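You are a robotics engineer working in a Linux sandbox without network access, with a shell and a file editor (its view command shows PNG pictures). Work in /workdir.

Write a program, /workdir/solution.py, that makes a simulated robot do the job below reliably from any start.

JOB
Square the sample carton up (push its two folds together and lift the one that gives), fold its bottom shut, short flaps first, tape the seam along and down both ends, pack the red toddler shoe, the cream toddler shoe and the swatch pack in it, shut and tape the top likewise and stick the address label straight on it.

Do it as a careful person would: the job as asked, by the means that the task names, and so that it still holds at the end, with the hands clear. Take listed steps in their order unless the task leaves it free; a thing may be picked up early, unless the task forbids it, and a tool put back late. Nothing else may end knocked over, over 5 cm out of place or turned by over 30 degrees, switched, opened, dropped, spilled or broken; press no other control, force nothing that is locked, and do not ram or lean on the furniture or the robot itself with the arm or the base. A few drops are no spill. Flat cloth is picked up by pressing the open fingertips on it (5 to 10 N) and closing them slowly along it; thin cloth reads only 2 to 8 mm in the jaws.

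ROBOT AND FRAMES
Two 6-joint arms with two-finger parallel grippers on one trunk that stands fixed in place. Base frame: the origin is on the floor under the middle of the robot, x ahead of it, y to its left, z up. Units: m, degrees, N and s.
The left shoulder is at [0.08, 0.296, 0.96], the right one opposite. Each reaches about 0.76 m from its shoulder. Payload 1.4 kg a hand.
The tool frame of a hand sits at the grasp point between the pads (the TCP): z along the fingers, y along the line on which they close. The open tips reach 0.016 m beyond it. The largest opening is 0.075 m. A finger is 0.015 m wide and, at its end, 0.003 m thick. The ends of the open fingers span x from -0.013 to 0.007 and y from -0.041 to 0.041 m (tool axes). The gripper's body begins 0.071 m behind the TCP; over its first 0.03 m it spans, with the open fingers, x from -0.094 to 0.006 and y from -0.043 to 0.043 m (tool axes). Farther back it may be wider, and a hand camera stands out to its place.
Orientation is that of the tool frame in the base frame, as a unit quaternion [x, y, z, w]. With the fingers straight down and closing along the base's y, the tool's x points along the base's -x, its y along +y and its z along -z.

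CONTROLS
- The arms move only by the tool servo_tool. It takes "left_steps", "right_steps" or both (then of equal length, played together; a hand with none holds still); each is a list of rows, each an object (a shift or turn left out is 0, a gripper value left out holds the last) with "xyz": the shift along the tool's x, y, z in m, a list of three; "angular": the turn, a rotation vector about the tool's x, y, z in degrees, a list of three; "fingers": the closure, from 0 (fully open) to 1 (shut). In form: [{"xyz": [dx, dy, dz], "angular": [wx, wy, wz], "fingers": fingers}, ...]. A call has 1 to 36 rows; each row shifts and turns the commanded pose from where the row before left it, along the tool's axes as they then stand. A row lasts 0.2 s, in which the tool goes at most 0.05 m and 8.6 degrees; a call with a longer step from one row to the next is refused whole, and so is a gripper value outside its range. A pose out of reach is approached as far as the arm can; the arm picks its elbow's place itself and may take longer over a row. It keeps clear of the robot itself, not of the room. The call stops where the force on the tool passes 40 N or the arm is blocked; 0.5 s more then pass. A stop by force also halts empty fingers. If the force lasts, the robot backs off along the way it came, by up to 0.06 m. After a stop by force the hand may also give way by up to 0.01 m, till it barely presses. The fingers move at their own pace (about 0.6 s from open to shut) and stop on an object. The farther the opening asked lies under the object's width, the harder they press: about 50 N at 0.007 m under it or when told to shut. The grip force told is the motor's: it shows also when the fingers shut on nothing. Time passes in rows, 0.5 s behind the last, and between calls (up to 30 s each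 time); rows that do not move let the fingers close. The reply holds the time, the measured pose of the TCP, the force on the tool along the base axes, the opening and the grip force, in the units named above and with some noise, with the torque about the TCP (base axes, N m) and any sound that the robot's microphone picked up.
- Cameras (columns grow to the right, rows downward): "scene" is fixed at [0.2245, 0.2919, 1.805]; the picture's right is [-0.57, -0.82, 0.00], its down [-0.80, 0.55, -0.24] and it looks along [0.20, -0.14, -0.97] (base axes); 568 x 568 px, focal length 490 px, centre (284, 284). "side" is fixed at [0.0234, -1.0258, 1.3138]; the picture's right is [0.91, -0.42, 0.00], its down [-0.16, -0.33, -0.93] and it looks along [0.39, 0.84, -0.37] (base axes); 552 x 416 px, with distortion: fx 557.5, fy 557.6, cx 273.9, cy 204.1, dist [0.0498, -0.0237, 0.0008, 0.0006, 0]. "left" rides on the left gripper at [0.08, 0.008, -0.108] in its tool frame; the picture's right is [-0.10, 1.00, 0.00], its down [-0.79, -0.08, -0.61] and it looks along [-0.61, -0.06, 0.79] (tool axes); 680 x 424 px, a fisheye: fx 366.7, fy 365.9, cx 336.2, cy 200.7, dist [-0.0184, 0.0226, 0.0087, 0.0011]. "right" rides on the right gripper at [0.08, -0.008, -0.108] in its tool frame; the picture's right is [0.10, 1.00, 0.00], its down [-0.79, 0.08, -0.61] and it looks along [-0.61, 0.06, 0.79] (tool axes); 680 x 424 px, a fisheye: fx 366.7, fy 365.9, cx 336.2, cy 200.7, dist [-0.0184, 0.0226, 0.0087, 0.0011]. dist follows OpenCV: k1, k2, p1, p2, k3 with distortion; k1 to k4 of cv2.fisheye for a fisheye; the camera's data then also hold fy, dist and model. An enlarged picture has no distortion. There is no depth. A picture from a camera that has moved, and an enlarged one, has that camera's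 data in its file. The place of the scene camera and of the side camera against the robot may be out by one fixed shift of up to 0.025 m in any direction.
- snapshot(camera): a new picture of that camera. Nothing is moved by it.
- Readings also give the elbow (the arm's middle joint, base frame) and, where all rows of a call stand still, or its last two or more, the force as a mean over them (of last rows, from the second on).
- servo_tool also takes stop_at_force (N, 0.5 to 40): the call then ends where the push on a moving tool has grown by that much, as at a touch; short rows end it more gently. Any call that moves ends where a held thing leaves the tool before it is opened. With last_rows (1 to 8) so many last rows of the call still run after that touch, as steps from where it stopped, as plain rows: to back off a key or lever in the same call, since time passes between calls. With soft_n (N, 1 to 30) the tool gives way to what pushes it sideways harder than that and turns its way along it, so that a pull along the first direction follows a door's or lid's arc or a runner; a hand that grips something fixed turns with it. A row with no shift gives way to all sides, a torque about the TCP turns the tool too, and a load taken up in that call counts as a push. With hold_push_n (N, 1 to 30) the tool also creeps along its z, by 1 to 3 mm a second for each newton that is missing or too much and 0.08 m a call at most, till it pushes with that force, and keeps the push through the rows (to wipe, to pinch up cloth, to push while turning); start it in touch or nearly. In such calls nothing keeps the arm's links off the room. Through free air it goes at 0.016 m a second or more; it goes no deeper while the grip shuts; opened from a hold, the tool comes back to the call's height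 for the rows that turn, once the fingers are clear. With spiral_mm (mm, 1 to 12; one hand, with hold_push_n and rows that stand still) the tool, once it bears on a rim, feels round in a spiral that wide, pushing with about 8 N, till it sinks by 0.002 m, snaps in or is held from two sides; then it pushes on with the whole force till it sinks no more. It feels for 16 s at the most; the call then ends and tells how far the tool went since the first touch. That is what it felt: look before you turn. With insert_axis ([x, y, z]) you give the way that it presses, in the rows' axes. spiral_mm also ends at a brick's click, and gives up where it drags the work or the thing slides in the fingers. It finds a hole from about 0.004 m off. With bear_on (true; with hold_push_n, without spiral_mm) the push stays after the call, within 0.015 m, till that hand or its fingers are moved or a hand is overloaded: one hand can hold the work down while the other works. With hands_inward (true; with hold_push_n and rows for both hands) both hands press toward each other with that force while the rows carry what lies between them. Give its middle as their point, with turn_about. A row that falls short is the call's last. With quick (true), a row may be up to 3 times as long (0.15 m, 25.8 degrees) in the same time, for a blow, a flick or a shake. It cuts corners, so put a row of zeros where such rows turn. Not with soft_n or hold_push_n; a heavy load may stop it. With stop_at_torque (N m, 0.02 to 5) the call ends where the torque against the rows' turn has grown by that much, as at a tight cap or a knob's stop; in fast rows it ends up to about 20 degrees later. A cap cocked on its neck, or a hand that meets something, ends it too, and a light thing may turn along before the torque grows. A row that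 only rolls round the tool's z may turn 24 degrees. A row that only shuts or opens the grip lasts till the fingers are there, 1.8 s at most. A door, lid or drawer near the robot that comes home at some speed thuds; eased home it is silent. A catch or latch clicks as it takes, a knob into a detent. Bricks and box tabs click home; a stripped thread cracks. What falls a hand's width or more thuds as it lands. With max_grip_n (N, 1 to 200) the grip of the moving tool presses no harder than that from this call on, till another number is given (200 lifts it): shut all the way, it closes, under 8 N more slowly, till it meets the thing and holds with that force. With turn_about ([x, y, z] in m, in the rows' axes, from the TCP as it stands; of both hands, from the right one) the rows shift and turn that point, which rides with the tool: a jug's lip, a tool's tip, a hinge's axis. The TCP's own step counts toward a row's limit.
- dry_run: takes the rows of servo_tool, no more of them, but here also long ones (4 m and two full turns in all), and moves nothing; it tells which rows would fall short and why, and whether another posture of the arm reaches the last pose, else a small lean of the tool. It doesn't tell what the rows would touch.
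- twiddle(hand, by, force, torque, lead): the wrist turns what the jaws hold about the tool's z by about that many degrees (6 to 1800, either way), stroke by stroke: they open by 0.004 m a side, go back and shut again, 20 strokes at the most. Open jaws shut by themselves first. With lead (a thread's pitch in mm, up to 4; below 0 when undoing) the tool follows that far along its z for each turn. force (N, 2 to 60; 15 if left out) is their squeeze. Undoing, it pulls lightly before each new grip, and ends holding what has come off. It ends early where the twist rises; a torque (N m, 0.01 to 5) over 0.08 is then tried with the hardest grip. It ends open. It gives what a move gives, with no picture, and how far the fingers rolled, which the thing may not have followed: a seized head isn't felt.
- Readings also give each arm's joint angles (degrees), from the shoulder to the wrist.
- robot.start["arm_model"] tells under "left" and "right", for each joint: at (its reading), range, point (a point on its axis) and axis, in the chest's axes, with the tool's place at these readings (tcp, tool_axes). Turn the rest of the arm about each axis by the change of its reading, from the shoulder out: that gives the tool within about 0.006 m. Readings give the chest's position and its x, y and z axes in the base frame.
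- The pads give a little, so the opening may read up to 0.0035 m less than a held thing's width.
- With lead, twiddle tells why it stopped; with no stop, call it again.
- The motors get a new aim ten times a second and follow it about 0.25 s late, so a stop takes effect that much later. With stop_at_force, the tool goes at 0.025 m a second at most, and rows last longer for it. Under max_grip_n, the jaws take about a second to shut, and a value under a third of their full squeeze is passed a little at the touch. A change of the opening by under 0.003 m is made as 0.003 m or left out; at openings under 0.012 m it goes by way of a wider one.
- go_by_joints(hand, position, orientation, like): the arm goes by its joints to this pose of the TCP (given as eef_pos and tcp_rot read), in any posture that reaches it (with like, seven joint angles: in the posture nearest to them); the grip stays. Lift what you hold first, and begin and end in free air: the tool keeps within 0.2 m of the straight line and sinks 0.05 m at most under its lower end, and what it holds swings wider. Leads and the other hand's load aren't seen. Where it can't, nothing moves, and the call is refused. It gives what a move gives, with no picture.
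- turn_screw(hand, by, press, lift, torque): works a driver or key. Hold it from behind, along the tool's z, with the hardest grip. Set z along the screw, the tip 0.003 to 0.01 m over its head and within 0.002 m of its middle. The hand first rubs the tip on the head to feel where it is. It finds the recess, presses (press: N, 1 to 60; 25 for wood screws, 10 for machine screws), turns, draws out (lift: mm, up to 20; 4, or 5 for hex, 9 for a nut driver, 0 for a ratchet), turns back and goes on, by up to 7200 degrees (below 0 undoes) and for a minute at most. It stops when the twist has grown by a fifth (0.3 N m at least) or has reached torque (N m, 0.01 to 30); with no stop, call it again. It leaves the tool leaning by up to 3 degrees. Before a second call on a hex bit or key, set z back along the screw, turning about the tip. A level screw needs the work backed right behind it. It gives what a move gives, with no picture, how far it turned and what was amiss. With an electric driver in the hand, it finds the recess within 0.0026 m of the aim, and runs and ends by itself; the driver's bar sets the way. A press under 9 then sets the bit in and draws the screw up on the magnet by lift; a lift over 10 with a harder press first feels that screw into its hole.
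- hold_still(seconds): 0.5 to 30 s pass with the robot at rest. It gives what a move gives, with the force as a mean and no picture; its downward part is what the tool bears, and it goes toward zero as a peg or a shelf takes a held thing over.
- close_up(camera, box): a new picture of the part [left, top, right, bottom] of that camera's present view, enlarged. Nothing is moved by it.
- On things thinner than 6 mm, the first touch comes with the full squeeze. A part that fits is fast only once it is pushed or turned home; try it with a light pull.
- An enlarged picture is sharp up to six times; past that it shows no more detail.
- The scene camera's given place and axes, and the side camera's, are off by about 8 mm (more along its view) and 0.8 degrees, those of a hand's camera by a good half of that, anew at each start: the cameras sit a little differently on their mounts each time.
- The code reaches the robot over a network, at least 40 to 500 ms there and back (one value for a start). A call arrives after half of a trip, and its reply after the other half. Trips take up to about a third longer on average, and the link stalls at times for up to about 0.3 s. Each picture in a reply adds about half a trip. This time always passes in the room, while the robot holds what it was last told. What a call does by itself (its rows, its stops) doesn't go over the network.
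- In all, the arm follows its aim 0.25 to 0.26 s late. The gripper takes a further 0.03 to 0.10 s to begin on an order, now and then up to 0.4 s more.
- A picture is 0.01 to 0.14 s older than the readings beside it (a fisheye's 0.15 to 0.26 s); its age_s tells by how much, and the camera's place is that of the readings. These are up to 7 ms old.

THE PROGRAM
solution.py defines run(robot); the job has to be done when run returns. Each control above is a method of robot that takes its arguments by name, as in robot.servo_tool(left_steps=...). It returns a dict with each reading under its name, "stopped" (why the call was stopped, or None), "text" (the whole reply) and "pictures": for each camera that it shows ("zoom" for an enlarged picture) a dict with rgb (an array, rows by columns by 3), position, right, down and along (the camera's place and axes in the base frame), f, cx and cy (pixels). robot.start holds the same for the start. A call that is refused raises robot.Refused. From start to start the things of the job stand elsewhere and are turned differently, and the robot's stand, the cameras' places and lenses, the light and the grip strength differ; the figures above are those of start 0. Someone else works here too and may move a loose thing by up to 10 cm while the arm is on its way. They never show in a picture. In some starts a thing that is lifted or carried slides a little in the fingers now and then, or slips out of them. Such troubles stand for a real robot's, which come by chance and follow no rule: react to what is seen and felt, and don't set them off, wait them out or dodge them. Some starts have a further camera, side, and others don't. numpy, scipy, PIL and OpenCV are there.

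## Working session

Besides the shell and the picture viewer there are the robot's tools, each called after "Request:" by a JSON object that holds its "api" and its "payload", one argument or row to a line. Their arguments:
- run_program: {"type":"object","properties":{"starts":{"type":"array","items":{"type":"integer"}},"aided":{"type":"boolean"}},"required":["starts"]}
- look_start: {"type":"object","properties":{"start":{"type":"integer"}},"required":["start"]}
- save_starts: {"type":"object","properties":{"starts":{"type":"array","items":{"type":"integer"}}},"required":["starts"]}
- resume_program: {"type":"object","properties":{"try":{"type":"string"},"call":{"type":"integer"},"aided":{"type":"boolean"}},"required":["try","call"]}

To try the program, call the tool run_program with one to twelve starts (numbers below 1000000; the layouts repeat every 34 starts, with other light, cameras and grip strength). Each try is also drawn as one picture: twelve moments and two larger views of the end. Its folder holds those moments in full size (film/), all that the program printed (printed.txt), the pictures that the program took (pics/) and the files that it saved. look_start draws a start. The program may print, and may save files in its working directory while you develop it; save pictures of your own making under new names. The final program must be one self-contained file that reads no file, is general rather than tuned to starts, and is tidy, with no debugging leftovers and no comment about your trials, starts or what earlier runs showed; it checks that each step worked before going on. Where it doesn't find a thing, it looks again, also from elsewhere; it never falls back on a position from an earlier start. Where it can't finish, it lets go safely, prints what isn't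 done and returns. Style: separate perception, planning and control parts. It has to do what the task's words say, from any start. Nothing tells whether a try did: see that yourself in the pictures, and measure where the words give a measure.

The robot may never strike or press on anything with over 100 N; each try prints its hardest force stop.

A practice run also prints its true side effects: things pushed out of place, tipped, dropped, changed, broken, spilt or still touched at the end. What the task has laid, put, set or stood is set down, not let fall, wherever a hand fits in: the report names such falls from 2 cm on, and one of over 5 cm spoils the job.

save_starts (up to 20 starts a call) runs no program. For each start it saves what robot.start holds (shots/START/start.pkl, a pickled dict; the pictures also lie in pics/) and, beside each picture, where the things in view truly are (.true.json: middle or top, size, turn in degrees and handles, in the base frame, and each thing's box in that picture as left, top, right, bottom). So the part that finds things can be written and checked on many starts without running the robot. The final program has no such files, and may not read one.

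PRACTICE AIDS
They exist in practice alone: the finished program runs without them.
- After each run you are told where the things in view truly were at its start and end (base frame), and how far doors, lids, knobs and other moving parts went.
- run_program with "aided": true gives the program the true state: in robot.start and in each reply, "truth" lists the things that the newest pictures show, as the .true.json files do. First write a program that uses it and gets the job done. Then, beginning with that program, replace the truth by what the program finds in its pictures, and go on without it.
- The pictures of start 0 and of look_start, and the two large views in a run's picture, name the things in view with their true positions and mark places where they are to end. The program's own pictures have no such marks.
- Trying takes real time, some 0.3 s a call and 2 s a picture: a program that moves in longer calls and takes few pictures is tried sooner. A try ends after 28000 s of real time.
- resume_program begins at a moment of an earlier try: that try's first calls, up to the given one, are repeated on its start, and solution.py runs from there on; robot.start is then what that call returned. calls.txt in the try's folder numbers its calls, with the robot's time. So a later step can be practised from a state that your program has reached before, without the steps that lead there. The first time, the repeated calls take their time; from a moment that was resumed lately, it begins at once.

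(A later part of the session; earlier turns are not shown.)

```bash
cd /workdir && sed -n 1,400p src/c_planning.py
```

```text
# ======================================================================================================
# PLANNING
# ======================================================================================================

# --- Room for the arms ---

FINGER_BALLS = np.array([(x, side * y, z, radius) for x, y, z, radius in (
    (-0.003, 0, 0.008, 0.005), (0, 0.002, -0.02, 0.006), (-0.035, 0.003, -0.02, 0.006),
    (-0.002, 0.008, -0.055, 0.01), (-0.065, 0.008, -0.055, 0.01)) for side in (1, -1)])
HAND_BALLS = np.array([(x, y, -0.087, 0.016) for x in (-0.08, -0.044, -0.008) for y in (-0.029, 0.029)]
                      + [(-0.044, 0, -0.13, 0.033), (-0.044, 0, -0.17, 0.04), (0.04, 0, -0.122, 0.012), (0.092, 0, -0.124, 0.024)])
LINK_RADII = (0.038, 0.048, 0.042, 0.04, 0.044, 0.075, 0.05, 0.05, 0.045, 0.042, 0.042)
NO_BALLS = np.zeros((0, 4))
TRUNK = Box(np.array([0, 0, 0.66]), EYE, (0.165, 0.435, 0.205))
MAST = Box(np.array([-0.06, 0, 1.3]), EYE, (0.056, 0.056, 0.5))
ROUND_TRUNK = replace(TRUNK, half=(0.185, 0.45, 0.225))
SHOULDERS = np.array([(0.08, 0.3 * side, z, 0.064) for side in (1, -1) for z in (0.88, 0.92, 0.96)])
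UNSEEN_THINGS = Box(np.array([0.55, 0, TABLE]), EYE, (0.35, 0.7, 0.08))
WORK_DEPTH = 0.42
JOINT_MARGIN, CLEARANCE = 7, 0.014
FINGERS_DOWN = np.array([[0, -1, 0], [-1, 0, 0], [0, 0, -1.0]])


def arm_balls(hand, joints, opening, load=NO_BALLS):
    """Balls (x, y, z, radius) round an arm, from its fingertips to its shoulder, and round what it holds."""
    tcp, axes, elbow, forearm_end = forward(hand, joints)
    local = np.vstack([FINGER_BALLS, HAND_BALLS, load])
    spread = np.r_[np.resize((0.5, -0.5), len(FINGER_BALLS)), np.zeros(len(local) - len(FINGER_BALLS))][:, None] * LEFTWARD
    tool = tcp[..., None, :] + (local[:, :3] + np.asarray(opening)[..., None, None] * spread) @ np.swapaxes(axes, -1, -2)
    wrist, swing = tcp - axes @ WRIST_TO_TCP, turn(UP, -SIDE[hand] * np.asarray(joints)[..., 0])[..., 1]
    links = [wrist + np.cross(wrist - forearm_end, swing) * 0.73]
    links += [elbow + (forearm_end - elbow) * share + np.cross(forearm_end - elbow, swing) * bulge
              for share, bulge in ((1, 0), (0.8, 0.03), (0.6, 0.06), (0.4, 0.07), (0.19, 0.11), (0, 0))]
    links += [elbow + (arm_base(hand) - elbow) * share for share in (0.25, 0.5, 0.75, 1)]
    centres = np.concatenate([tool, np.stack(links, -2)], -2)
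    return np.concatenate([centres, np.broadcast_to(np.r_[local[:, 3], LINK_RADII], centres.shape[:-1])[..., None]], -1)


def balls_at(hand, aims):
    joints, _ = inverse(hand, np.array([aim.tcp for aim in aims]), np.array([aim.axes for aim in aims]))
    return arm_balls(hand, joints, [aim.opening for aim in aims])


def gap_to_boxes(balls, boxes):
    return np.min([(box.distance(balls[..., :3]) - balls[..., 3]).min(-1) for box in boxes] + [np.ones(balls.shape[:-2])], axis=0)


def gap_between(first, second):
    apart = np.linalg.norm(first[..., :, None, :3] - second[..., None, :, :3], axis=-1)
    return (apart - first[..., :, None, 3] - second[..., None, :, 3]).min((-1, -2), initial=1)


def gap_to_robot_and_table(balls):
    outer = balls[..., len(FINGER_BALLS):-9, :]
    return np.min([(outer[..., 2] - outer[..., 3]).min(-1) - TABLE, gap_to_boxes(balls[..., :-9, :], [TRUNK]), gap_to_boxes(balls, [MAST]),
                   gap_between(balls[..., :-8, :], SHOULDERS), gap_between(balls[..., :-9, :], balls[..., -4:, :]) - 0.015], axis=0)


@dataclass
class Bench:
    """What stands on the table, and the table's front edge as (slope, offset)."""
    edge: tuple
    things: dict

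    def boxes(self, *but):
        slope, offset = self.edge
        back = Placed(np.array([offset, 0, TABLE]), -heading_of((1, slope))).block((WORK_DEPTH, 1), (-0.3, 0.1), 0, 0.15)
        return [back] + [box for name, thing in self.things.items() if name not in but for box in thing.boxes()]

    def room_for(self, carton):
        """How far the carton keeps from the other things, and its footing from the table's edge."""
        flat = isinstance(carton, FlatCarton)
        length, width = (carton.HALF, HEIGHT / 2) if flat else (LENGTH / 2, HEIGHT / 2 if carton.lying else WIDTH / 2)
        footing = carton.block((-length, length), (-width, width), 0, 0).corners()
        width += FLAP * (flat or carton.lying)
        outline = edge_points([carton.block((-length, length), (-width, width), 0.02, 0.02)])
        beyond = footing[:, 0] - np.polyval(self.edge, footing[:, 1])
        return [beyond.min(), min(box.distance(outline).min() for box in self.boxes()) + (0.006 if flat else -0.01)]


@dataclass
class Stroke:
    """The phases of a piece of work, each with the hands' paths.

    All of a hand but its first `bare` balls keeps off the boxes of the `work`, with a margin that is smaller by `snug`.
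    """
    phases: dict
    work: list = ()
    bare: int = len(FINGER_BALLS)
    snug: float = 0.0
    load: np.ndarray = field(default_factory=NO_BALLS.copy)
    gaps: list = ()
    result: object = None
    place: object = None
    strain: float = 0.0
    cost: float = 0.0

    @property
    def sound(self):
        return self.strain < 0.8

    def tracks(self):
        """Each hand's aims through all phases, in step."""
        tracks = {hand: [] for paths in self.phases.values() for hand in paths}
        for paths in self.phases.values():
            count = max(len(path) for path in paths.values())
            for hand, track in tracks.items():
                path = paths.get(hand) or track[-1:] or next(later[hand][:1] for later in self.phases.values() if hand in later)
                track += path + path[-1:] * (count - len(path))
        return tracks

    def strains(self, boxes):
        """For each aim and each limit: 0 while the margin is kept, 1 at the limit."""
        slacks, gaps, arms = [], [self.gaps], []
        for hand, track in self.tracks().items():
            joints, slack = inverse(hand, np.array([aim.tcp for aim in track]), np.array([aim.axes for aim in track]))
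            balls = arm_balls(hand, joints, [aim.opening for aim in track], self.load if hand == 'left' else NO_BALLS)
            own = np.concatenate([balls[:, :len(FINGER_BALLS) + len(HAND_BALLS)], balls[:, -len(LINK_RADII):]], axis=1)
            slacks.append(slack)
            gaps += [gap_to_boxes(own, boxes), gap_to_boxes(own[:, self.bare:], self.work) + self.snug, gap_to_robot_and_table(own)]
            arms.append(balls)
        if len(arms) == 2:
            gaps.append(gap_between(*arms) - 0.004)
        return np.concatenate([1 - np.concatenate(slacks) / JOINT_MARGIN, 1 - np.concatenate(gaps) / CLEARANCE]).clip(0)


def tune(build, place, bench, movable=False, but=(), **ranges):
    """The stroke build(place, **values) that best keeps its margins.

    Each range is (low, liked, high) or (low, liked, high, weight). With `movable`, the place is sought too.
    """
    if movable:
        ranges.update(dx=(-0.15, 0, 0.15), dy=(-0.15, 0, 0.15), turned=(-50, 0, 50))
    low, liked, high, weight = np.array([(*span, 1)[:4] for span in ranges.values()], float).T
    boxes = bench.boxes(*but)

    def stroke_for(x):
        values = dict(zip(ranges, low + x * (high - low)))
        spot = place.moved(values.pop('dx'), values.pop('dy'), values.pop('turned')) if movable else place
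        stroke = build(spot, **values)
        return replace(stroke, place=spot, gaps=[*stroke.gaps, *(bench.room_for(spot) if movable else ())])

    start = np.clip((liked - low) / (high - low), 0.005, 0.995)
    best = least_squares(lambda x: np.r_[stroke_for(x).strains(boxes), weight * (x - start)], start,
                         bounds=(0, 1), max_nfev=22, ftol=0.01, xtol=0.002)
    stroke = stroke_for(best.x)
    return replace(stroke, strain=stroke.strains(boxes).max(), cost=best.cost)


def cheapest(strokes):
    return min(strokes, key=lambda stroke: stroke.cost)


def best_place(plan, carton, bench):
    """Where the carton should stand for a plan and can be brought to, with the stroke that goes with it."""
    def rated(heading, ahead=0.0):
        stroke = plan(carton.moved(ahead, 0, wrap(heading - carton.heading)), bench, movable=True)
        way = np.r_[(stroke.place.centre - carton.centre)[:2], stroke.place.heading - carton.heading]
        rooms = np.array([bench.room_for(carton.moved(*way * share))[1] for share in np.linspace(0, 1, 7)])
        squeeze = max(min(rooms[0], CLEARANCE) - rooms.min(), 0) / CLEARANCE
        return replace(stroke, cost=stroke.cost + np.sum((way / (0.3, 0.3, 70)) ** 2) + 3 * squeeze ** 2)

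    best = cheapest(map(rated, (np.clip(carton.heading, -100, -80), -115, -62)))
    for ahead, heading in itertools.product((0.02, -0.03), (-80, -103, -70)):
        if best.strain > 0.6:
            best = cheapest([best, rated(heading, ahead)])
    return best


def find_route(hand, start, goal, opening, load, boxes, other):
    """A way in joint angles that keeps off the boxes and the other arm's balls, and by how much it fails to."""
    shares = np.linspace(0, 1, 31)
    blend = np.array([np.interp(shares, (0, 1 / 3, 2 / 3, 1), row) for row in np.eye(4)]).T
    reach = np.array([1, 1, 0.8, 0.6, 0.5, 0.4])

    def gaps(joints):
        balls = arm_balls(hand, joints, opening, load)
        return np.min([gap_to_boxes(balls[..., :-4, :], boxes), gap_between(balls, other), gap_to_robot_and_table(balls),
                       balls[..., 0, 2] - TABLE, np.linalg.norm((balls[..., -10, :3] - arm_base(hand))[..., :2], axis=-1) - 0.08], axis=0)

    ends = gaps(np.array([start, goal])) - 0.002

    def rate(knots):
        ways = blend @ knots
        away = [np.linalg.norm((ways - end) * reach, axis=-1) for end in (start, goal)]
        found, tcps = gaps(ways), forward(hand, ways)[0]
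        lack = (np.minimum(np.minimum(ends[0] + away[0] / 1500, ends[1] + away[1] / 1500), 0.025) - found).clip(0)
        length = np.linalg.norm(np.diff(knots, axis=1) * reach, axis=(1, 2)) + 200 * np.linalg.norm(np.diff(tcps, axis=1), axis=-1).sum(-1)
        return (lack * (1000 + 3e5 * lack)).sum(-1) + length, lack.max(-1), (min(0.004, *ends) - found.min(-1)).clip(0)

    random = np.random.default_rng(0)
    straight = np.linspace(start, goal, 4)
    tcps, axes, _, _ = forward(hand, straight)
    tries = np.repeat(straight[None], 7, axis=0)
    tries[1:, 1:3] = [inverse(hand, np.linspace(tcps[0], tcps[3], 4) + UP * lift, axes)[0][1:3] for lift in np.linspace(0, 0.2, 6)]
    for spread in (12, 25, 40, 12, 40, 25, 12, 6, 25, 12, 6, 3, 0):
        tries[1:, 1:3] = tries[1:, 1:3].clip(JOINT_LOW + (30, 50, 5, 5, 5, 5), JOINT_HIGH - (60, 5, 5, 5, 5, 5))
        costs, lacks, fails = rate(tries)
        best = costs.argmin()
        if lacks[best] < 0.004 and len(tries) == 7 or not spread:
            return blend @ tries[best], fails[best]
        tries = straight + (tries[best] - straight) * np.r_[1, random.uniform(0.6, 1.1, 29)][:, None, None]
        tries[1:, 1:3] += spread * (random.normal(size=(29, 1, 6)) + random.normal(size=(29, 2, 6)) / 2) * random.uniform(size=(29, 1, 6))


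def aim_of(hand, joints, like):
    tcp, axes, _, _ = forward(hand, joints)
    return replace(like, point=tcp + axes @ like.at, axes=axes)


def aside(hand, swing):
    """The hand drawn back beside its shoulder, swung outward by so much."""
    return aim_of(hand, np.array([-swing, -8, 100, 76, 90, -40]), Aim(ZERO, EYE))


def hand_axes(place, hand, pitch=0.0, lean=0.0, roll=0.0):
    """Fingers down at the work: pitched away from the robot, the hand leant to its own side, its camera rolled outward."""
    side = SIDE[hand]
    return place.axes @ turn(AHEAD, pitch) @ turn(LEFTWARD, -side * lean) @ yaw(-side * roll) @ FINGERS_DOWN


def both(aim, *keys, hands=tuple(SIDE)):
    return {hand: [aim(hand, *key) for key in keys] for hand in hands}


def of_hand(hand, left, right):
    return left if hand == 'left' else right


# --- Looking with the hands ---

def line_of_sight(distance):
    return np.array([0.08, 0, -0.108]) + distance * np.array([-0.42, 0, 0.91])


def plan_peek(spot, bench, work):
    """The nearer hand's camera looks down on a spot of the table."""
    hand = 'left' if spot[1] > 0 else 'right'

    def build(place, distance, **angles):
        aim = Aim(place.centre, hand_axes(place, hand, **angles), FULL_OPENING, at=line_of_sight(distance))
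        return Stroke({'come': {hand: [aim]}}, [UNSEEN_THINGS, *work], 0)

    return tune(build, Placed(at_height(spot, TABLE), -90), bench, distance=(0.28, 0.42, 0.48), pitch=(-20, 0, 40), lean=(-30, 0, 30))


def plan_sight(flat, bench, pitch, lean, roll):
    """Both hands' cameras look at the flat carton."""
    def build(place, distance, apart, nearer, **angles):
        def aim(hand):
            axes = hand_axes(place, hand, *(angles[f'{hand}_{name}'] for name in ('pitch', 'lean', 'roll')))
            return Aim(place.spot(-SIDE[hand] * apart, -nearer, TABLE), axes, FULL_OPENING, at=line_of_sight(distance))

        return Stroke({'come': both(aim, ())},
                      [place.block((-0.5, 0.5), (-0.3, 0.3), 0, 0.08), place.block((-0.012, 0.012), (-1, 1), 0, 1), ROUND_TRUNK], 0)

    angles = {f'{hand}_{name}': (angle - 25, angle, angle + 25, 2) for hand in SIDE
              for name, angle in (('pitch', pitch), ('lean', lean), ('roll', roll))}
    return tune(build, Placed(flat.centre, -90), bench, distance=(0.24, 0.32, 0.36), apart=(0, 0.04, 0.12), nearer=(-0.06, 0, 0.1), **angles)


# --- The flat carton ---

def plan_drag(flat, bench, goal):
    """Two fingertips press on the flat carton and slide it toward the goal."""
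    def build(flat, share, line, apart, nearer, pitch, lean):
        def state(part):
            return flat.moved(*(goal.centre - flat.centre)[:2] * part * share, (goal.heading - flat.heading) * part * share)

        def aim(hand, part, height, force):
            grip = Placed(state(part).centre, line + state(part).heading - state(0.5).heading)
            axes = hand_axes(Placed(ZERO, -90), hand, pitch, lean)
            return Aim(grip.spot(-SIDE[hand] * apart, -nearer, TABLE + height), axes, push=-UP * force)

        phases = {'come': both(aim, (0, 0.1, 0), (0, 0.025, 0)),
                  'press': both(aim, (0, 0.011, 0), (0, 0.011, 3)),
                  'pull': both(aim, *[(min(part / 6, 1), 0.011, 3) for part in range(1, 10)]),
                  'go': both(aim, (1, 0.1, 0))}
        return Stroke(phases, result=state(1))

    return tune(build, flat, bench, share=(0.3, 1, 1, 3), line=(-130, -90, -50), apart=(0.07, 0.11, 0.115),
                nearer=(-0.02, 0, 0.02), pitch=(-10, 10, 35), lean=(0, 15, 35))


def plan_square(flat, bench, movable=False):
    """The left tip stops the fold that stays down; the right one lifts the other and takes the tube past square."""
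    face = np.array([0, 0.008, -0.016])

    def build(flat, pitch, lean, across, slide):
        along = flat.along

        def aim(hand, x, z, lean, push=ZERO, at=TIPS):
            axes = turn(flat.across, -SIDE[hand] * lean) @ hand_axes(flat, hand, pitch)
            return Aim(flat.spot(x - flat.HALF, across, TABLE + z), axes, push=push, at=at)

        def pair(*rows):
            return {'left': [left for left, _ in rows], 'right': [right for _, right in rows]}

        def beside(z, push=ZERO):
            return aim('left', -0.011, z, 0, push), aim('right', 0.425, z, 0, push)

        def squeeze(force, z, up):
            return aim('left', 0.005, 0, lean, along * force - UP * 2), aim('right', 0.418, z, 0, UP * up - along * force)

        def rise(angle, force, inward=0, outward=lean, at=TIPS):
            c, s = cos_sin(angle)
            push = (along + UP * WIDTH * s / (LENGTH + WIDTH * c)) * force
            shift, climb = (slide * min(angle - 55, 35) / 35, 0.015) if at is face and angle >= 55 else (0, 0)
            x, z = (0.242, 0.007) if at is face else (0.246, -0.004)
            return (aim('left', 0.005 + shift + climb * c / s, climb, outward, push),
                    aim('right', x + shift + WIDTH * c, z + WIDTH * s, -inward, -push, at))

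        def over(angle, inward, press, pull=1.1):
            c, s = cos_sin(angle + 2)
            push = (UP * c - along * s) * pull - (along * c + UP * s) * press
            return aim('right', 0.242 + slide + WIDTH * c, 0.007 + WIDTH * s, -inward, push, face)

        back = over(110, 15, 0, 0)
        away = aim('left', slide - 0.17, 0.16, 20)
        phases = {
            'come': pair(beside(0.13), beside(0.07), beside(0.045), beside(0.015)),
            'touch': pair(beside(0, -UP * 2)),
            'close': pair(squeeze(6, 0, -2)),
            'lift': pair(squeeze(10, 0, 0), squeeze(10, 0.02, 2)),
            'press': pair(squeeze(18, 0.02, 1), squeeze(25, 0.022, 2)),
            'raise': pair(rise(14, 22), rise(20, 17), rise(30, 12)),
            'open': pair(rise(42, 7), rise(55, 3), rise(70, 2), rise(80, 1.5), *[rise(angle, 0) for angle in (60, 40, 25, 15)]),
            'regrip': {'left': [aim('left', -0.001, 0, lean)],
                       'right': [rise(15, 0)[1].shifted(along * 0.015), rise(20, 0, at=face)[1].shifted(along * 0.016)]},
            'erect': pair(*[rise(*row, at=face) for row in ((22, 3), (35, 2.5), (48, 2), (55, 1.5, 5), (65, 1.5, 12),
                                                            (78, 1.5, 22, 28), (90, 1.5, 32, 35), (97, 1.5, 35, 38))]),
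            'bear': {'right': [over(95, 35, 3)]},
            'yield': {'left': [aim('left', slide - 0.025, 0.04, 38), away]},
            'overbend': {'right': [over(110, 35, 2), over(125, 30, 1.5), over(140, 20, 1), over(150, 15, 0.5)]},
            'ease': {'right': [over(140, 15, 0), over(125, 15, 0), over(110, 15, 0)]},
            'go': {'right': [back.shifted(UP * 0.07 + along * 0.03)]}}
        landing = np.array([(*path[2].point, 0.012) for path in phases['come'].values()])[:, None]
        return Stroke(phases, bench.things['gun'].boxes(), bare=0, snug=0.014, gaps=gap_to_boxes(landing, bench.boxes()),
                      result=Carton(flat.spot(LENGTH / 2 + slide - flat.HALF, 0, TABLE), flat.heading, lying=True))

    return tune(build, flat, bench, movable, ['gun'], pitch=(0, 10, 32, 2), lean=(21, 24, 27, 2), across=(-0.025, 0, 0.025),
                slide=(0.09, 0.12, 0.13))


# --- Moving the squared carton ---

def plan_stand(carton, bench, goal):
    """The tube is too limp to be squeezed, so one hand stands it up by its upper long flap; it comes down close to the goal."""
    def build(carton, hand, first, last, lean, along, room, pull, goal_x, goal_y, goal_turn):
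        after = Carton(goal.centre, goal.heading, shear=-7.0).moved(goal_x, goal_y, goal_turn)
        height, length = 2 * (carton.middle[2] - TABLE) - BOARD / 2, HEIGHT + 2 * FLAP

        def footing(angle):
            """The far lower edge, on which the tube rolls."""
            start, end = carton.spot(0, length / 2, TABLE), after.spot(0.01, -WIDTH / 2 - BOARD, TABLE)
            share = np.interp(angle, (9, 40, 90 - last), (0, pull, 1))
            return Placed(start + (end - start) * share, carton.heading + (after.heading - carton.heading) * share)

        def aim(angle, up=0.0, opening=0.0, back=0.0):
            c, s = cos_sin(angle)
            edge, reach = footing(angle), length - 0.015
            axes = hand_axes(edge, hand, np.clip(90 - angle, last, first), lean, 90)
            return Aim(edge.spot(-SIDE[hand] * along, height * s - reach * c, TABLE + height * c + reach * s + up) - axes[:, 2] * back, axes, opening, at=ZERO)

        phases = {'come': [aim(0, up, 0.06, 0.02 + (0.015 + room) / cos_sin(lean)[0]) for up in (0.04, 0)],
                  'grasp': [aim(0, 0, 0.06)],
                  'hook': [aim(4, 0.004, 0.035), aim(9, 0, 0.02)],
                  'swing': [aim(angle, 0.012 * (angle > 95 - first)) for angle in np.linspace(18, 90 - last, 8)] + [aim(90 - last, -0.003)],
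                  'set': [aim(90 - last, 0, 0.03), aim(90, 0, 0.03)],
                  'go': [aim(90, 0.025, 0.04, 0.065)]}
        far_corners = np.array([(*footing(angle).spot(end * LENGTH / 2, height * cos_sin(angle)[1], TABLE + 0.14), 0)
                                for end in (-1, 1) for angle in (9, 25, 40)])
        body = gap_to_boxes(balls_at(hand, phases['grasp'])[:, len(FINGER_BALLS):], carton.boxes())
        return Stroke({name: {hand: path} for name, path in phases.items()}, result=after,
                      gaps=[*bench.room_for(after), gap_to_boxes(far_corners, bench.boxes()) + 0.03, *body - 0.008, room - 0.02])

    return cheapest(tune(partial(build, hand=hand), carton, bench, first=(62, 78, 85, 2), last=(0, 0, 22, 2), lean=(-10, 25, 46, 0.5),
                         along=(0, 0.01, 0.05), room=(0.015, 0.04, 0.04), pull=(0.2, 0.45, 0.9, 0.5), goal_x=(-0.08, 0, 0.08, 2),
                         goal_y=(-0.08, 0, 0.08, 2), goal_turn=(-30, 0, 30, 2)) for hand in SIDE)


def plan_tip(carton, bench, goal, movable=False):
    """Both hands squeeze the end walls and turn the carton's near side up; it comes down close to the goal."""
    def build(carton, first, short, left_lean, right_lean, goal_x, goal_y, goal_turn):
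        after = replace(carton.tipped(), centre=goal.centre, heading=goal.heading).moved(goal_x, goal_y, goal_turn)
        start, end = carton.balance_point, after.balance_point
        low, high = start[2] - TABLE, end[2] - TABLE

        def aim(hand, angle, lift, gap, force, ease=0):
            c, s = cos_sin(angle)
            share = min(1, angle / (90 - short))
            frame = Placed(ZERO, carton.heading + (after.heading - carton.heading) * share)
            rest = cos_sin(max(angle, 90 - short))
            pin = start + (end + after.across * (low * rest[1] - high * rest[0] - low) - start) * share
            inward = frame.along * SIDE[hand]
            axes = hand_axes(frame, hand, first - (90 - short) * share + ease, of_hand(hand, left_lean, right_lean))
            return Aim(at_height(pin, TABLE + low * c + high * s + lift) - inward * (LENGTH / 2 + 0.005 + gap), axes, push=inward * force)

        phases = {'come': both(aim, (0, 0.08, 0.045, 0, -15), (0, 0, 0.02, 0)),
```

```bash
cd /workdir && sed -n 400,790p src/c_planning.py
```

```text
        phases = {'come': both(aim, (0, 0.08, 0.045, 0, -15), (0, 0, 0.02, 0)),
                  'squeeze': both(aim, (0, 0, 0, 0), (0, 0, 0, 11)),
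                  'work': both(aim, *[(angle, 0.025, 0, 11) for angle in np.linspace(0, 90 - short, 7)],
                               *[(90 - short * part, -0.004, 0, 11) for part in (1, 0.5, 0)]),
                  'ease': both(aim, (90, 0, 0, 0), (90, 0, 0.025, 0)),
                  'go': both(aim, (90, 0.04, 0.05, 0, 15))}
        return Stroke(phases, gaps=bench.room_for(after), result=after)

    return tune(build, carton, bench, movable, first=(45, 67, 85), short=(0, 2, 22, 1.5), left_lean=(15, 42, 52), right_lean=(15, 42, 52),
                goal_x=(-0.08, 0, 0.08, 2), goal_y=(-0.08, 0, 0.08, 2), goal_turn=(-30, 0, 30, 2))


def plan_shift(carton, bench, goal):
    """Both hands squeeze two opposite walls and take the carton toward the goal, as far round as they can."""
    def build(carton, quarters, most, share, **angles):
        half = (WIDTH if quarters % 2 else LENGTH) / 2 + 0.006
        height = carton.middle[2] if carton.lying else carton.rim - 0.028
        lift = 0.012 if carton.lower == OPEN else 0.003

        def state(part):
            return carton.moved(*(goal.centre - carton.centre)[:2] * part, most * part * share)

        def aim(hand, part, up, gap, force):
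            frame = Placed(state(part).centre, state(part).heading + 90 * quarters)
            lean = angles[hand + '_lean'] * (1 - part) + angles[hand + '_last_lean'] * part
            return Aim(frame.spot(-SIDE[hand] * (half + gap), 0, height + up), hand_axes(frame, hand, angles[hand + '_pitch'], lean),
                       push=frame.along * SIDE[hand] * force)

        phases = {'come': both(aim, (0, 0.04, 0.035, 0), (0, 0, 0.02, 0)),
                  'squeeze': both(aim, (0, 0, 0, 0), (0, 0, 0, 7)),
                  'work': both(aim, *[(part, lift, 0, 7) for part in np.linspace(0, 1, 9)], (1, -0.002, 0, 7)),
                  'ease': both(aim, (1, 0, 0, 0), (1, 0, 0.02, 0)),
                  'go': both(aim, (1, 0.04, 0.035, 0))}
        return Stroke(phases, result=state(1))

    least = 12 if carton.upper == SHUT else 24
    angles = {f'{hand}_{name}': span for hand in SIDE for name, span in (
        ('pitch', (-35, 10, 55, 0.5)), ('lean', (least, 30, 55, 0.5)), ('last_lean', (least, 30, 55, 0.5)))}
    whole, strokes = goal.heading - carton.heading, []
    for quarters in range(0, 4, 2 if carton.lying else 1):
        line = wrap(carton.heading + 90 * quarters + 75) - 75
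        if abs(line + 75) < (90 if carton.lying else 62):
            most = np.clip(line + whole, min(line, -135), max(line, -20)) - line
            stroke = tune(partial(build, quarters=quarters, most=most), carton, bench, share=(0, 1, 1, 3), **angles)
            strokes.append(replace(stroke, cost=stroke.cost + abs(goal.heading - stroke.result.heading) / 15))
    return cheapest(strokes)


# --- Flaps ---

OUTER_CORNER = np.array([0.005, 0, 0.016])
LONG_FLAP_FORCES = ((0, 0), (3, 3), (8, 5.5), (15, 8), (30, 8.5), (45, 8), (60, 7), (75, 6.5), (90, 7))
LONG_FLAP_POSTURES = {'left_pitch': (10, 30, 40), 'right_pitch': (0, 12, 30), 'left_lean': (30, 42, 50), 'right_lean': (25, 42, 50)}


def plan_bend(carton, bench):
    """The outer fingers' pads, which do not skid, bend the short flaps in between the long ones; that squares and stiffens the tube."""
    def build(carton, left_pitch, right_pitch, across):
        def aim(hand, angle, force, gap=BOARD, up=0.0):
            point, folding = carton.on_flap(-SIDE[hand] * carton.along, angle, 0.058, gap)
            axes = hand_axes(carton, hand, of_hand(hand, left_pitch, right_pitch), 6 + angle / 4)
            return Aim(point + carton.across * (across + SIDE[hand] * 0.0012 * carton.shear) + UP * up, axes, 0.04, folding * force,
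                       np.array([-0.003, SIDE[hand] * 0.02, 0.016]))

        phases = {'come': both(aim, (0, 0, 0.022, 0.06), (0, 0, 0.018)),
                  'work': both(aim, *[(angle, min(angle / 8, 4)) for angle in range(0, 91, 15)]),
                  'ease': both(aim, (75, 1), (55, 0)),
                  'go': both(aim, (50, 0, BOARD, 0.065))}
        return Stroke(phases, replace(carton, upper=(170, 0, 0)).boxes(), 0, 0.004, result=replace(carton, upper=(48, 0, 0), shear=0.0))

    return tune(build, carton, bench, left_pitch=(0, 8, 30), right_pitch=(0, 8, 30), across=(-0.035, -0.015, 0.01))


def plan_short_flaps(carton, bench, bend, backing=None, movable=False):
    """Each hand folds the short flap at its end by `bend` degrees, unless it is `backing` its wall against the other hand.
    Two fingertips at each end keep the tube square meanwhile."""
    def build(carton, left_pitch, right_pitch, lean, across, radius):
        def aim(hand, angle, force, gap=0.004, out=0):
            if hand == backing:
                angle, force, out = 0, 0.7 * force * max(cos_sin(angle)[0], 0), -0.015 - radius
            point, folding = carton.on_flap(-SIDE[hand] * carton.along, angle, radius + out, gap)
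            leaning = np.interp(angle, (0, 90, 135, 160), (42, lean, 15, 8))
            axes = hand_axes(carton, hand, of_hand(hand, left_pitch, right_pitch), leaning, 90)
            return Aim(point + carton.across * across, axes, 0.055, folding * force, OUTER_CORNER)

        rest = 0.6 * bend
        phases = {'come': both(aim, (0, 0, 0.055, 0.005), (0, 0, 0.025)),
                  'work': both(aim, *[(angle, min(angle / 15, 3 + angle / 100)) for angle in np.linspace(0, bend, 9)]),
                  'ease': both(aim, (0.85 * bend, 3), (0.7 * bend, 1), (0.55 * bend, 0)),
                  'go': both(aim, (0.55 * bend, 0, 0.04, -0.015), (25, 0, 0.05, 0.025))}
        return Stroke(phases, replace(carton, upper=(170, 0, 0)).boxes(), result=replace(carton, upper=(rest, 0, 0)))

    return tune(build, carton, bench, movable, left_pitch=(0, 2, 30), right_pitch=(0, 2, 30), lean=(22, 26, 36),
                across=(-0.02, 0, 0.025), radius=(0.054, 0.06, 0.063))


def long_flap_aim(carton, hand, pitch, lean, along, angle, force, gap=0.006, radius=0.065):
    """The left hand works the near long flap and the right hand the far one."""
    point, folding = carton.on_flap(-SIDE[hand] * carton.across, angle, radius, gap)
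    axes = hand_axes(carton, hand, pitch - angle / 12, lean, 90)
    rest = carton.upper[of_hand(hand, 1, 2)]
    force = np.clip(0.17 * (angle - rest), 0, force) if rest else force
    return Aim(point - SIDE[hand] * carton.along * along, axes, push=folding * force)


def plan_long_flaps(carton, bench, movable=False):
    """Both long flaps are folded at once, over short flaps that stay down."""
    def build(carton, left_pitch, right_pitch, left_lean, right_lean, along):
        def aim(hand, *key):
            return long_flap_aim(carton, hand, *of_hand(hand, (left_pitch, left_lean), (right_pitch, right_lean)), along, *key)

        phases = {'come': both(aim, (0, 0, 0.03, 0.1), (0, 0, 0.025, 0.062)),
                  'work': both(aim, *LONG_FLAP_FORCES),
                  'ease': both(aim, (75, 2), (50, 0), (30, 0)),
                  'go': both(aim, (20, 0, 0.01, 0.085))}
        return Stroke(phases, result=replace(carton, upper=SPRUNG))

    return tune(build, carton, bench, movable, along=(0, 0, 0.012, 2), **{**LONG_FLAP_POSTURES, 'right_pitch': (0, 12, 28, 2)})


def second_flap_stroke(carton, left_pitch, right_pitch, left_lean, right_lean):
    """One hand bears on the long flap that is further down, which keeps the carton still while the other hand folds the second."""
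    _, near, far = carton.upper
    (bearer, folder), first = ('left', 'right') if near > far else ('right', 'left'), max(near, far)

    def aim(hand, *key):
        posture = of_hand(hand, (left_pitch, left_lean), (right_pitch, right_lean))
        return long_flap_aim(carton, hand, *posture, 0.035 if hand == bearer else -0.005, *key)

    def bear(angle, force, against=ZERO):
        return replace(aim(bearer, angle, 0, 0.006, 0.06), push=-UP * force - 0.6 * at_height(against, 0))

    folding = [aim(folder, *key) for key in LONG_FLAP_FORCES]
    phases = {'come over': {bearer: [bear(first - 8, 0).shifted(UP * up) for up in (0.05, 0.02)]},
              'press': {bearer: [bear(first, 0), bear(61, 10), bear(75, 11), bear(90, 18)]},
              'come round': {folder: [aim(folder, 0, 0, 0.03, 0.1), aim(folder, 0, 0, 0.025, 0.062)]},
              'fold': {folder: folding, bearer: [bear(90, 18, aim.push) for aim in folding]},
              'ease': both(aim, (90, 6), (75, 2), (50, 0), (30, 0)),
              'go': both(aim, (20, 0, 0.01, 0.085))}
    sweep = [box for angle in (30, 50, 70) for box in replace(carton, upper=(90, *of_hand(folder, (angle, 90), (90, angle)))).boxes()
             if box.centre[2] > carton.top]
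    return Stroke(phases, gaps=gap_to_boxes(balls_at(bearer, phases['press'][bearer][-1:]), sweep), result=replace(carton, upper=SPRUNG))


def plan_second_flap(carton, bench, movable=False):
    return tune(second_flap_stroke, carton, bench, movable, **LONG_FLAP_POSTURES)


def astride_aim(carton, hand, lean, along, angle, press=0.0, hold=0.0, gap=0.0, back=0.0):
    """The lower fingertip stays on one spot of the short flap and the upper pad on the far flap's edge, for neither slides."""
    depth = 0.0565
    tip = carton.spot(0, WIDTH / 2 - 0.0355, carton.rim - 0.003)
    edge, folding = carton.on_flap(carton.across, angle, FLAP, 0)
    span = math.sqrt(np.sum((edge - tip) ** 2) - depth ** 2)
    pitch = heading_of(((edge - tip)[2], (tip - edge) @ carton.across)) + heading_of((depth, span))
    axes, down = hand_axes(carton, hand, pitch, lean, 90), turn(carton.along, pitch) @ -UP
    opening = min(span - 0.002 + gap, FULL_OPENING)
    upper = LEFTWARD * np.sign(axes[2, 1]) * opening / 2
    push = -UP * np.interp(angle, (30, 60), (6, 4.5)) - carton.across * np.interp(angle, (0, 10, 18, 32), (0, 1.6, 1.6, 0.3))
    return Aim(edge - folding * gap - SIDE[hand] * carton.along * along - axes[:, 2] * back, axes, opening, push * press,
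               OUTER_CORNER + upper - axes.T @ down * depth, -hold, OUTER_CORNER - upper)


def plan_straddle(carton, bench, movable=False):
    """For short flaps that spring up: the lower fingertips hold them down while the closing jaws fold the far flap over them.
    Then the right hand takes that flap over, and the left one folds the near flap."""
    def build(carton, last, lean, along, **postures):
        def astride(hand, *key):
            return astride_aim(carton, hand, lean, along, *key)

        def away(hand):
            out = astride(hand, last, 0, 0, 0.008, 0.075)
            return [astride(hand, last, 0, 0, 0.008, 0.004), out, out.shifted(UP * 0.05)]

        second = second_flap_stroke(replace(carton, upper=(90, 0, last)), **postures)
        press = second.phases.pop('press')['right']
        phases = {'come': both(astride, (0, 0, 0, 0.04, 0.095), (0, 0, 0, 0.033, 0.055)),
                  'hold': both(astride, (0, 0, 0, 0.01, 0.03), (0, 0, 4, 0.003)),
                  'work': both(astride, *[(angle, min(angle / 10, 1), 4) for angle in np.linspace(0, last, 12)]),
                  'leave': {'left': [astride('left', last, 1.9, 4)], 'right': away('right')},
                  'come over': second.phases.pop('come over'),
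                  'take over': {'right': press[:2]},
                  'yield': {'left': away('left')},
                  'press': {'right': press[2:]},
                  **second.phases}
        bodies = np.array([balls_at(hand, path[-1:])[0, len(FINGER_BALLS):] for hand, path in phases['work'].items()])
        return replace(second, phases=phases, gaps=[*gap_to_boxes(bodies, carton.boxes()) + 0.008, *second.gaps])

    return tune(build, carton, bench, movable, last=(54, 58, 59, 2), lean=(36, 44, 54), along=(0.072, 0.08, 0.088), **LONG_FLAP_POSTURES)


# --- Taping ---

@dataclass(frozen=True)
class Hold:
    """Where the middle and the axes of a held thing lie in the tool's frame."""
    middle: np.ndarray
    axes: np.ndarray

    @staticmethod
    def at(point, tilt):
        """The hold of a tool that grips this point of the thing from above, its fingers tilted toward the thing's x."""
        tool = turn(LEFTWARD, -tilt) @ np.diag([-1.0, 1, -1])
        return Hold(-tool.T @ point, tool.T)

    def balls(self, balls):
        balls = np.array(balls, float)
        return np.column_stack([self.middle + balls[:, :3] @ self.axes.T, balls[:, 3]])

    def aim(self, point, axes, of=ZERO, **more):
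        """The aim that brings the thing's point `of` there and gives the thing these axes."""
        return Aim(point, axes @ self.axes.T, at=self.middle + self.axes @ of, **more)


GUN_GRIP = np.array([-0.056, Gun.HANDLE[1], -0.002])
GUN_BALLS = [(*Gun.ROLL, 0.06), (*Gun.ROLLER + (0, 0, 0.016), 0.014), (*Gun.ROLLER - (0, 0, 0.016), 0.014),
             (0.105, -0.025, 0, 0.032), (-0.14, Gun.HANDLE[1], 0, 0.02), (-0.1, Gun.HANDLE[1], 0, 0.02)]


def gun_aim(tilt, point, axes, of=ZERO, borne=1.0, **more):
    hold = Hold.at(GUN_GRIP, tilt)
    return hold.aim(point, axes, of, weight=Gun.WEIGHT * borne, weight_at=hold.middle + hold.axes @ Gun.WEIGHT_AT, **more)


def gun_phases(gun, tilt):
    def aim(up, borne=0.0, opening=0.055):
        return gun_aim(tilt, gun.middle + UP * up, gun.axes, borne=borne, opening=opening)

    return {'reach': {'left': [aim(0.1), aim(0.05)]}, 'grasp': {'left': [aim(0)]}, 'lift': {'left': [aim(0.014, 1, 0), aim(0.07, 1, 0)]}}


def plan_right_gun(gun, bench, work, home):
    """A fallen gun is drawn up by its handle's end, swivelling in the jaws, and laid down on its proper side close to its home."""
    tail, length = np.array([-0.122, Gun.HANDLE[1], -0.002]), 0.275

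    def build(gun, flip, first, raised, landing, last, ahead, goal_x, goal_y, goal_turn):
        after, other_flip = home.moved(goal_x, goal_y, goal_turn), flip + 180 * isinstance(gun, OverturnedGun)

        def aim(gun, flip, tilt, ahead, up, borne=0.0, opening=0.0):
            axes = yaw(gun.heading) @ turn(LEFTWARD, -tilt) @ yaw(flip) @ np.diag([-1.0, 1, -1])
            return Aim(gun.middle + gun.axes @ tail + gun.along * ahead + UP * up, axes, opening, at=ZERO, weight=Gun.WEIGHT * borne)

        upright = length - Gun.MID_HEIGHT
        phases = {'reach': [aim(gun, flip, first, 0, up, 0, 0.055) for up in (0.1, 0.05)],
                  'grasp': [aim(gun, flip, first, 0, 0, 0, 0.055)],
                  'lift': [aim(gun, flip, first, 0, 0.03, 0.5), aim(gun, flip, raised, ahead, upright + 0.02, 1)],
                  'over': [aim(after, other_flip, landing, 0.15, upright + 0.02, 1)],
                  'lay': [aim(after, other_flip, landing + (last - landing) * share, ahead, up, 0.4) for share, ahead, up in (
                      (0, 0.15, upright - 0.005), (0.2, 0.09, upright - 0.012), (0.4, 0.02, upright - 0.035), (1, 0, 0.02), (1, 0, 0))],
                  'go': [aim(after, other_flip, last, 0, up, 0, 0.055) for up in (0, 0.1)]}
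        outline = edge_points(after.boxes(), 2)
        room = [box.distance(outline).min() for box in bench.boxes('gun') + work]
        load = [(*phases['over'][0].axes.T @ -UP * depth, radius) for depth, radius in ((0.15, 0.07), (0.24, 0.04))]
        return Stroke({name: {'left': path} for name, path in phases.items()}, work, 0, load=np.array(load), result=after,
                      gaps=[min(room), after.centre[0] - np.polyval(bench.edge, after.centre[1]) - 0.08])

    tilts = {name: (-45, 10, 45) for name in ('first', 'raised', 'landing', 'last')}
    return cheapest(tune(partial(build, flip=flip), gun, bench, but=['gun'], ahead=(0, 0.12, 0.2), goal_x=(-0.1, 0, 0.05),
                         goal_y=(-0.05, 0, 0.05), goal_turn=(-30, 0, 30), **tilts) for flip in (0, 180))


def tape_phases(carton, tilt, top_angle, leg_angle, lean, along):
    """The right hand holds the flaps down; the roller runs from past the seam's middle to the left end and down the wall."""
    out = -carton.along

    def holder(up, opening, force, against=0):
        return Aim(carton.spot(along, 0, carton.top + up), hand_axes(carton, 'right', 0, lean, 90), opening, out * against - UP * force)

    def roller(run, up, angle, push=ZERO):
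        c, s = cos_sin(angle)
        head, side = -UP * c - out * s, UP * s - out * c
        return gun_aim(tilt, carton.spot(-run, 0, carton.top + up), np.column_stack([head, side, np.cross(head, side)]), Gun.ROLLER, push=push)

    radius = Gun.ROLLER_RADIUS
    wall = LENGTH / 2 + BOARD + radius
    return {'come': {'right': [holder(0.09, FULL_OPENING, 0), holder(0.055, FULL_OPENING, 0)]},
            'hold': {'right': [holder(0.03, FULL_OPENING, 0), holder(0.015, 0.064, 7), holder(0.002, 0.056, 15)]},
            'over': {'left': [roller(0.03, 0.07, top_angle + 4), roller(-0.02, 0.035, top_angle)]},
            'press': {'left': [roller(-0.02, radius, top_angle), roller(-0.02, radius, top_angle, -UP * 10)]},
            'seam': {'left': [roller(0.045, radius, top_angle, -UP * 10)]},
            'end': {'left': [roller(0.112, radius, top_angle, -UP * 10)]},
            'round': {'left': [roller(0.112, radius + 0.002, top_angle), roller(wall + 0.012, radius + 0.002, leg_angle),
                               roller(wall + 0.012, -0.005, leg_angle), roller(wall, -0.005, leg_angle)]},
            'lean': {'left': [roller(wall, -0.005, leg_angle, -out * 8)], 'right': [holder(0.002, 0.056, 17, 5)]},
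            'leg': {'left': [roller(wall, -depth, leg_angle, -out * 8) for depth in (0.018, 0.031, 0.044, 0.057)]},
            'ease': {'left': [roller(wall, -0.057, leg_angle)], 'right': [holder(0.002, 0.056, 15)]},
            'cut': {'left': [roller(wall + 0.02, -0.057, leg_angle), roller(0.26, -0.04, leg_angle + 6)]},
            'go': {'left': [roller(0.25, 0.03, leg_angle + 8)]},
            'release': {'right': [holder(0.002, 0.056, 0), holder(0.05, 0.056, 0)]}}


def plan_tape(carton, bench, movable=False):
    """Its result is the fingers' tilt on the gun, and the maker of the taping phases for any tilt."""
    def build(carton, tilt, **values):
        maker = partial(tape_phases, carton, **values)
        *taping, release = maker(tilt).items()
        phases = dict([*taping, *gun_phases(bench.things['gun'], tilt).items(), release])
        return Stroke(phases, replace(carton, upper=SHUT).boxes(), load=Hold.at(GUN_GRIP, tilt).balls(GUN_BALLS), result=(tilt, maker))

    return tune(build, carton, bench, movable, ['gun'], tilt=(18, 21, 38, 2), top_angle=(42, 62, 76), leg_angle=(45, 62, 76),
                lean=(20, 38, 48), along=(0.07, 0.085, 0.1))


# --- Packing ---

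def plan_pack(carton, bench, name, spot, movable=False):
    """Takes a thing by its sides and sets it down lengthwise in the carton, at spot = (along, across).
    If the hand has to be more upright in there than at the grip, one end lands first and the thing swivels in the jaws."""
    def build(carton, flip, tilt, inner_tilt, lean, grip, level, inset):
        thing = bench.things[name].moved(0, 0, flip)
        length, _, height = thing.SIZE
        hold = Hold.at(np.array([grip * cos_sin(flip)[0], 0, max(0.004, 0.021 - height / 2)]), tilt)
        middle = at_height(thing.centre, TABLE + height / 2 + 0.03 * abs(cos_sin(lean)[1]))
        taken = hold.aim(middle, thing.axes @ turn(AHEAD, lean), opening=FULL_OPENING)
        upward = unit(UP - taken.axes[:, 2])

        def inside(up, opening=0.0):
            along = np.interp(up, (0.008, 0.03, 0.06, 0.125, 0.155), spot[0] - np.array([0, 0.004, inset, inset, 0.035]))
            across = spot[1] * np.interp(up, (0.06, 0.12), (1, 0.3))
            axes = carton.axes @ turn(LEFTWARD, tilt - inner_tilt - np.interp(up, (0.14, 0.2), (0, level)))
            return hold.aim(carton.spot(along, across, TABLE + 2 * BOARD + height / 2 + up), axes, opening=opening)

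        clear = 0.205 + length / 2 * abs(cos_sin(tilt - inner_tilt - level)[1])
        phases = {'reach': [taken.shifted(upward * 0.1), taken.shifted(upward * 0.06)],
                  'grasp': [taken.shifted(upward * 0.025), taken],
                  'lift': [taken.shifted(UP * 0.02, opening=0), taken.shifted(upward * 0.1, opening=0)],
                  'over': [inside(clear)],
                  'lower': [inside(up) for up in (0.155, 0.125, 0.095, 0.06, 0.03, 0.008)],
                  'set': [inside(0)],
                  'go': [inside(up, thing.GRIPPED[1] + 0.003) for up in (0.005, 0.03, 0.06, 0.125, 0.155, 0.2)]}
        load = hold.balls([(x, 0, 0, height / 2 + 0.008) for x in np.linspace(-1, 1, 4) * (length / 2 - 0.015)])
        return Stroke({phase: {'left': path} for phase, path in phases.items()}, carton.surround(), load=load, result=hold, snug=0.006)

    return cheapest(tune(partial(build, flip=flip), carton, bench, movable, [name], tilt=(0, 14, 42, 2), inner_tilt=(3, 20, 32),
                         lean=(-35, 0, 35, 4), grip=bench.things[name].GRIPS, level=(0, 0, 25), inset=(0.004, 0.022, 0.024))
                    for flip in (0, 180))


# --- The label ---

PINCH = np.array([-0.003, 0, 0.012])


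def plan_label(carton, bench, bite, movable=False):
    """The right hand pinches `bite` of the label's free end and lays it along the near flap; the left one pins and presses it."""
    label = bench.things['label']

    def build(carton, flip, skew, dip, last_dip, along, pitch, lean):
        laid = Label(carton.spot(along, -0.04, carton.top + 0.002), carton.heading)
        shown = Label(carton.spot(along, -0.01, carton.top + 0.1), carton.heading, dip + Label.DROOP)

        def pinch(label, dip, back, up, opening=0.0, force=0):
            c, s = cos_sin(dip)
            way = yaw(skew) @ -label.along
            point = label.spot(label.HALF[0] - bite + 0.006 * abs(cos_sin(skew)[1]), 0.026 * cos_sin(skew)[1], label.centre[2] + up) - way * back
            return Aim(point, tool_axes(way * c - UP * s, y=UP * flip), opening, -UP * force, PINCH)

        def press(along, up, force=0, opening=0.0):
            axes = hand_axes(carton, 'left', 0 if opening else pitch, lean, 90)
            return Aim(laid.spot(along, 0, laid.centre[2] + up), axes, opening, -UP * force, OUTER_CORNER)

        phases = {'reach': {'right': [pinch(label, dip, 0.028, 0.05, 0.03), pinch(label, dip, 0.03, 0, 0.03)]},
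                  'grasp': {'right': [pinch(label, dip, 0, 0, 0.03)]},
                  'lift': {'right': [pinch(label, dip, 0, up).shifted(label.along * out)
                                     for up, out in ((0.015, 0.01), (0.04, 0.025), (0.11, 0.02))]},
                  'over': {'right': [pinch(shown, dip, 0, 0)]},
                  'lay': {'right': [pinch(laid, dip, 0, 0.08), pinch(laid, dip, 0, 0.045),
                                    pinch(laid, last_dip, 0, 0.025), pinch(laid, last_dip, 0, 0.008)]},
                  'touch': {'right': [pinch(laid, last_dip, 0, 0.003, force=2)]},
                  'near': {'left': [press(-0.01, 0.06), press(-0.005, 0.025)]},
                  'pin': {'left': [press(-0.005, 0), press(-0.005, 0, 6)]},
                  'go': {'right': [pinch(laid, last_dip, back, up, 0.011) for back, up in ((0, 0.008), (0.035, 0.008), (0.09, 0.05))]},
                  'dab': {'left': [press(-0.005, 0), press(-0.005, 0.015)]
                          + [press(along, up, force, 0.04) for along in (-0.022, -0.045, 0, 0.022, 0.045)
                             for up, force in ((0.015, 0), (0, 0), (0, 8), (0, 8), (0, 0), (0.015, 0))]}}
        work = replace(carton, upper=SHUT).boxes() + label.boxes()[1:]
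        hanging = replace(shown, centre=shown.centre + (shown.along - shown.sheet()[0].axes[:, 0]) * 0.045)
        return Stroke(phases, work, 6, result=(hanging, laid))

    return cheapest(tune(partial(build, flip=flip), carton, bench, movable, ['label'], skew=skews, dip=(8, 15, 42, 2), last_dip=(20, 30, 42),
                         along=(-0.01, 0, 0.045), pitch=(0, 10, 30), lean=(15, 35, 45))
                    for flip, skews in ((1, (-90, 0, 40)), (1, (-100, -70, -30)), (-1, (-40, 60, 100))))
```

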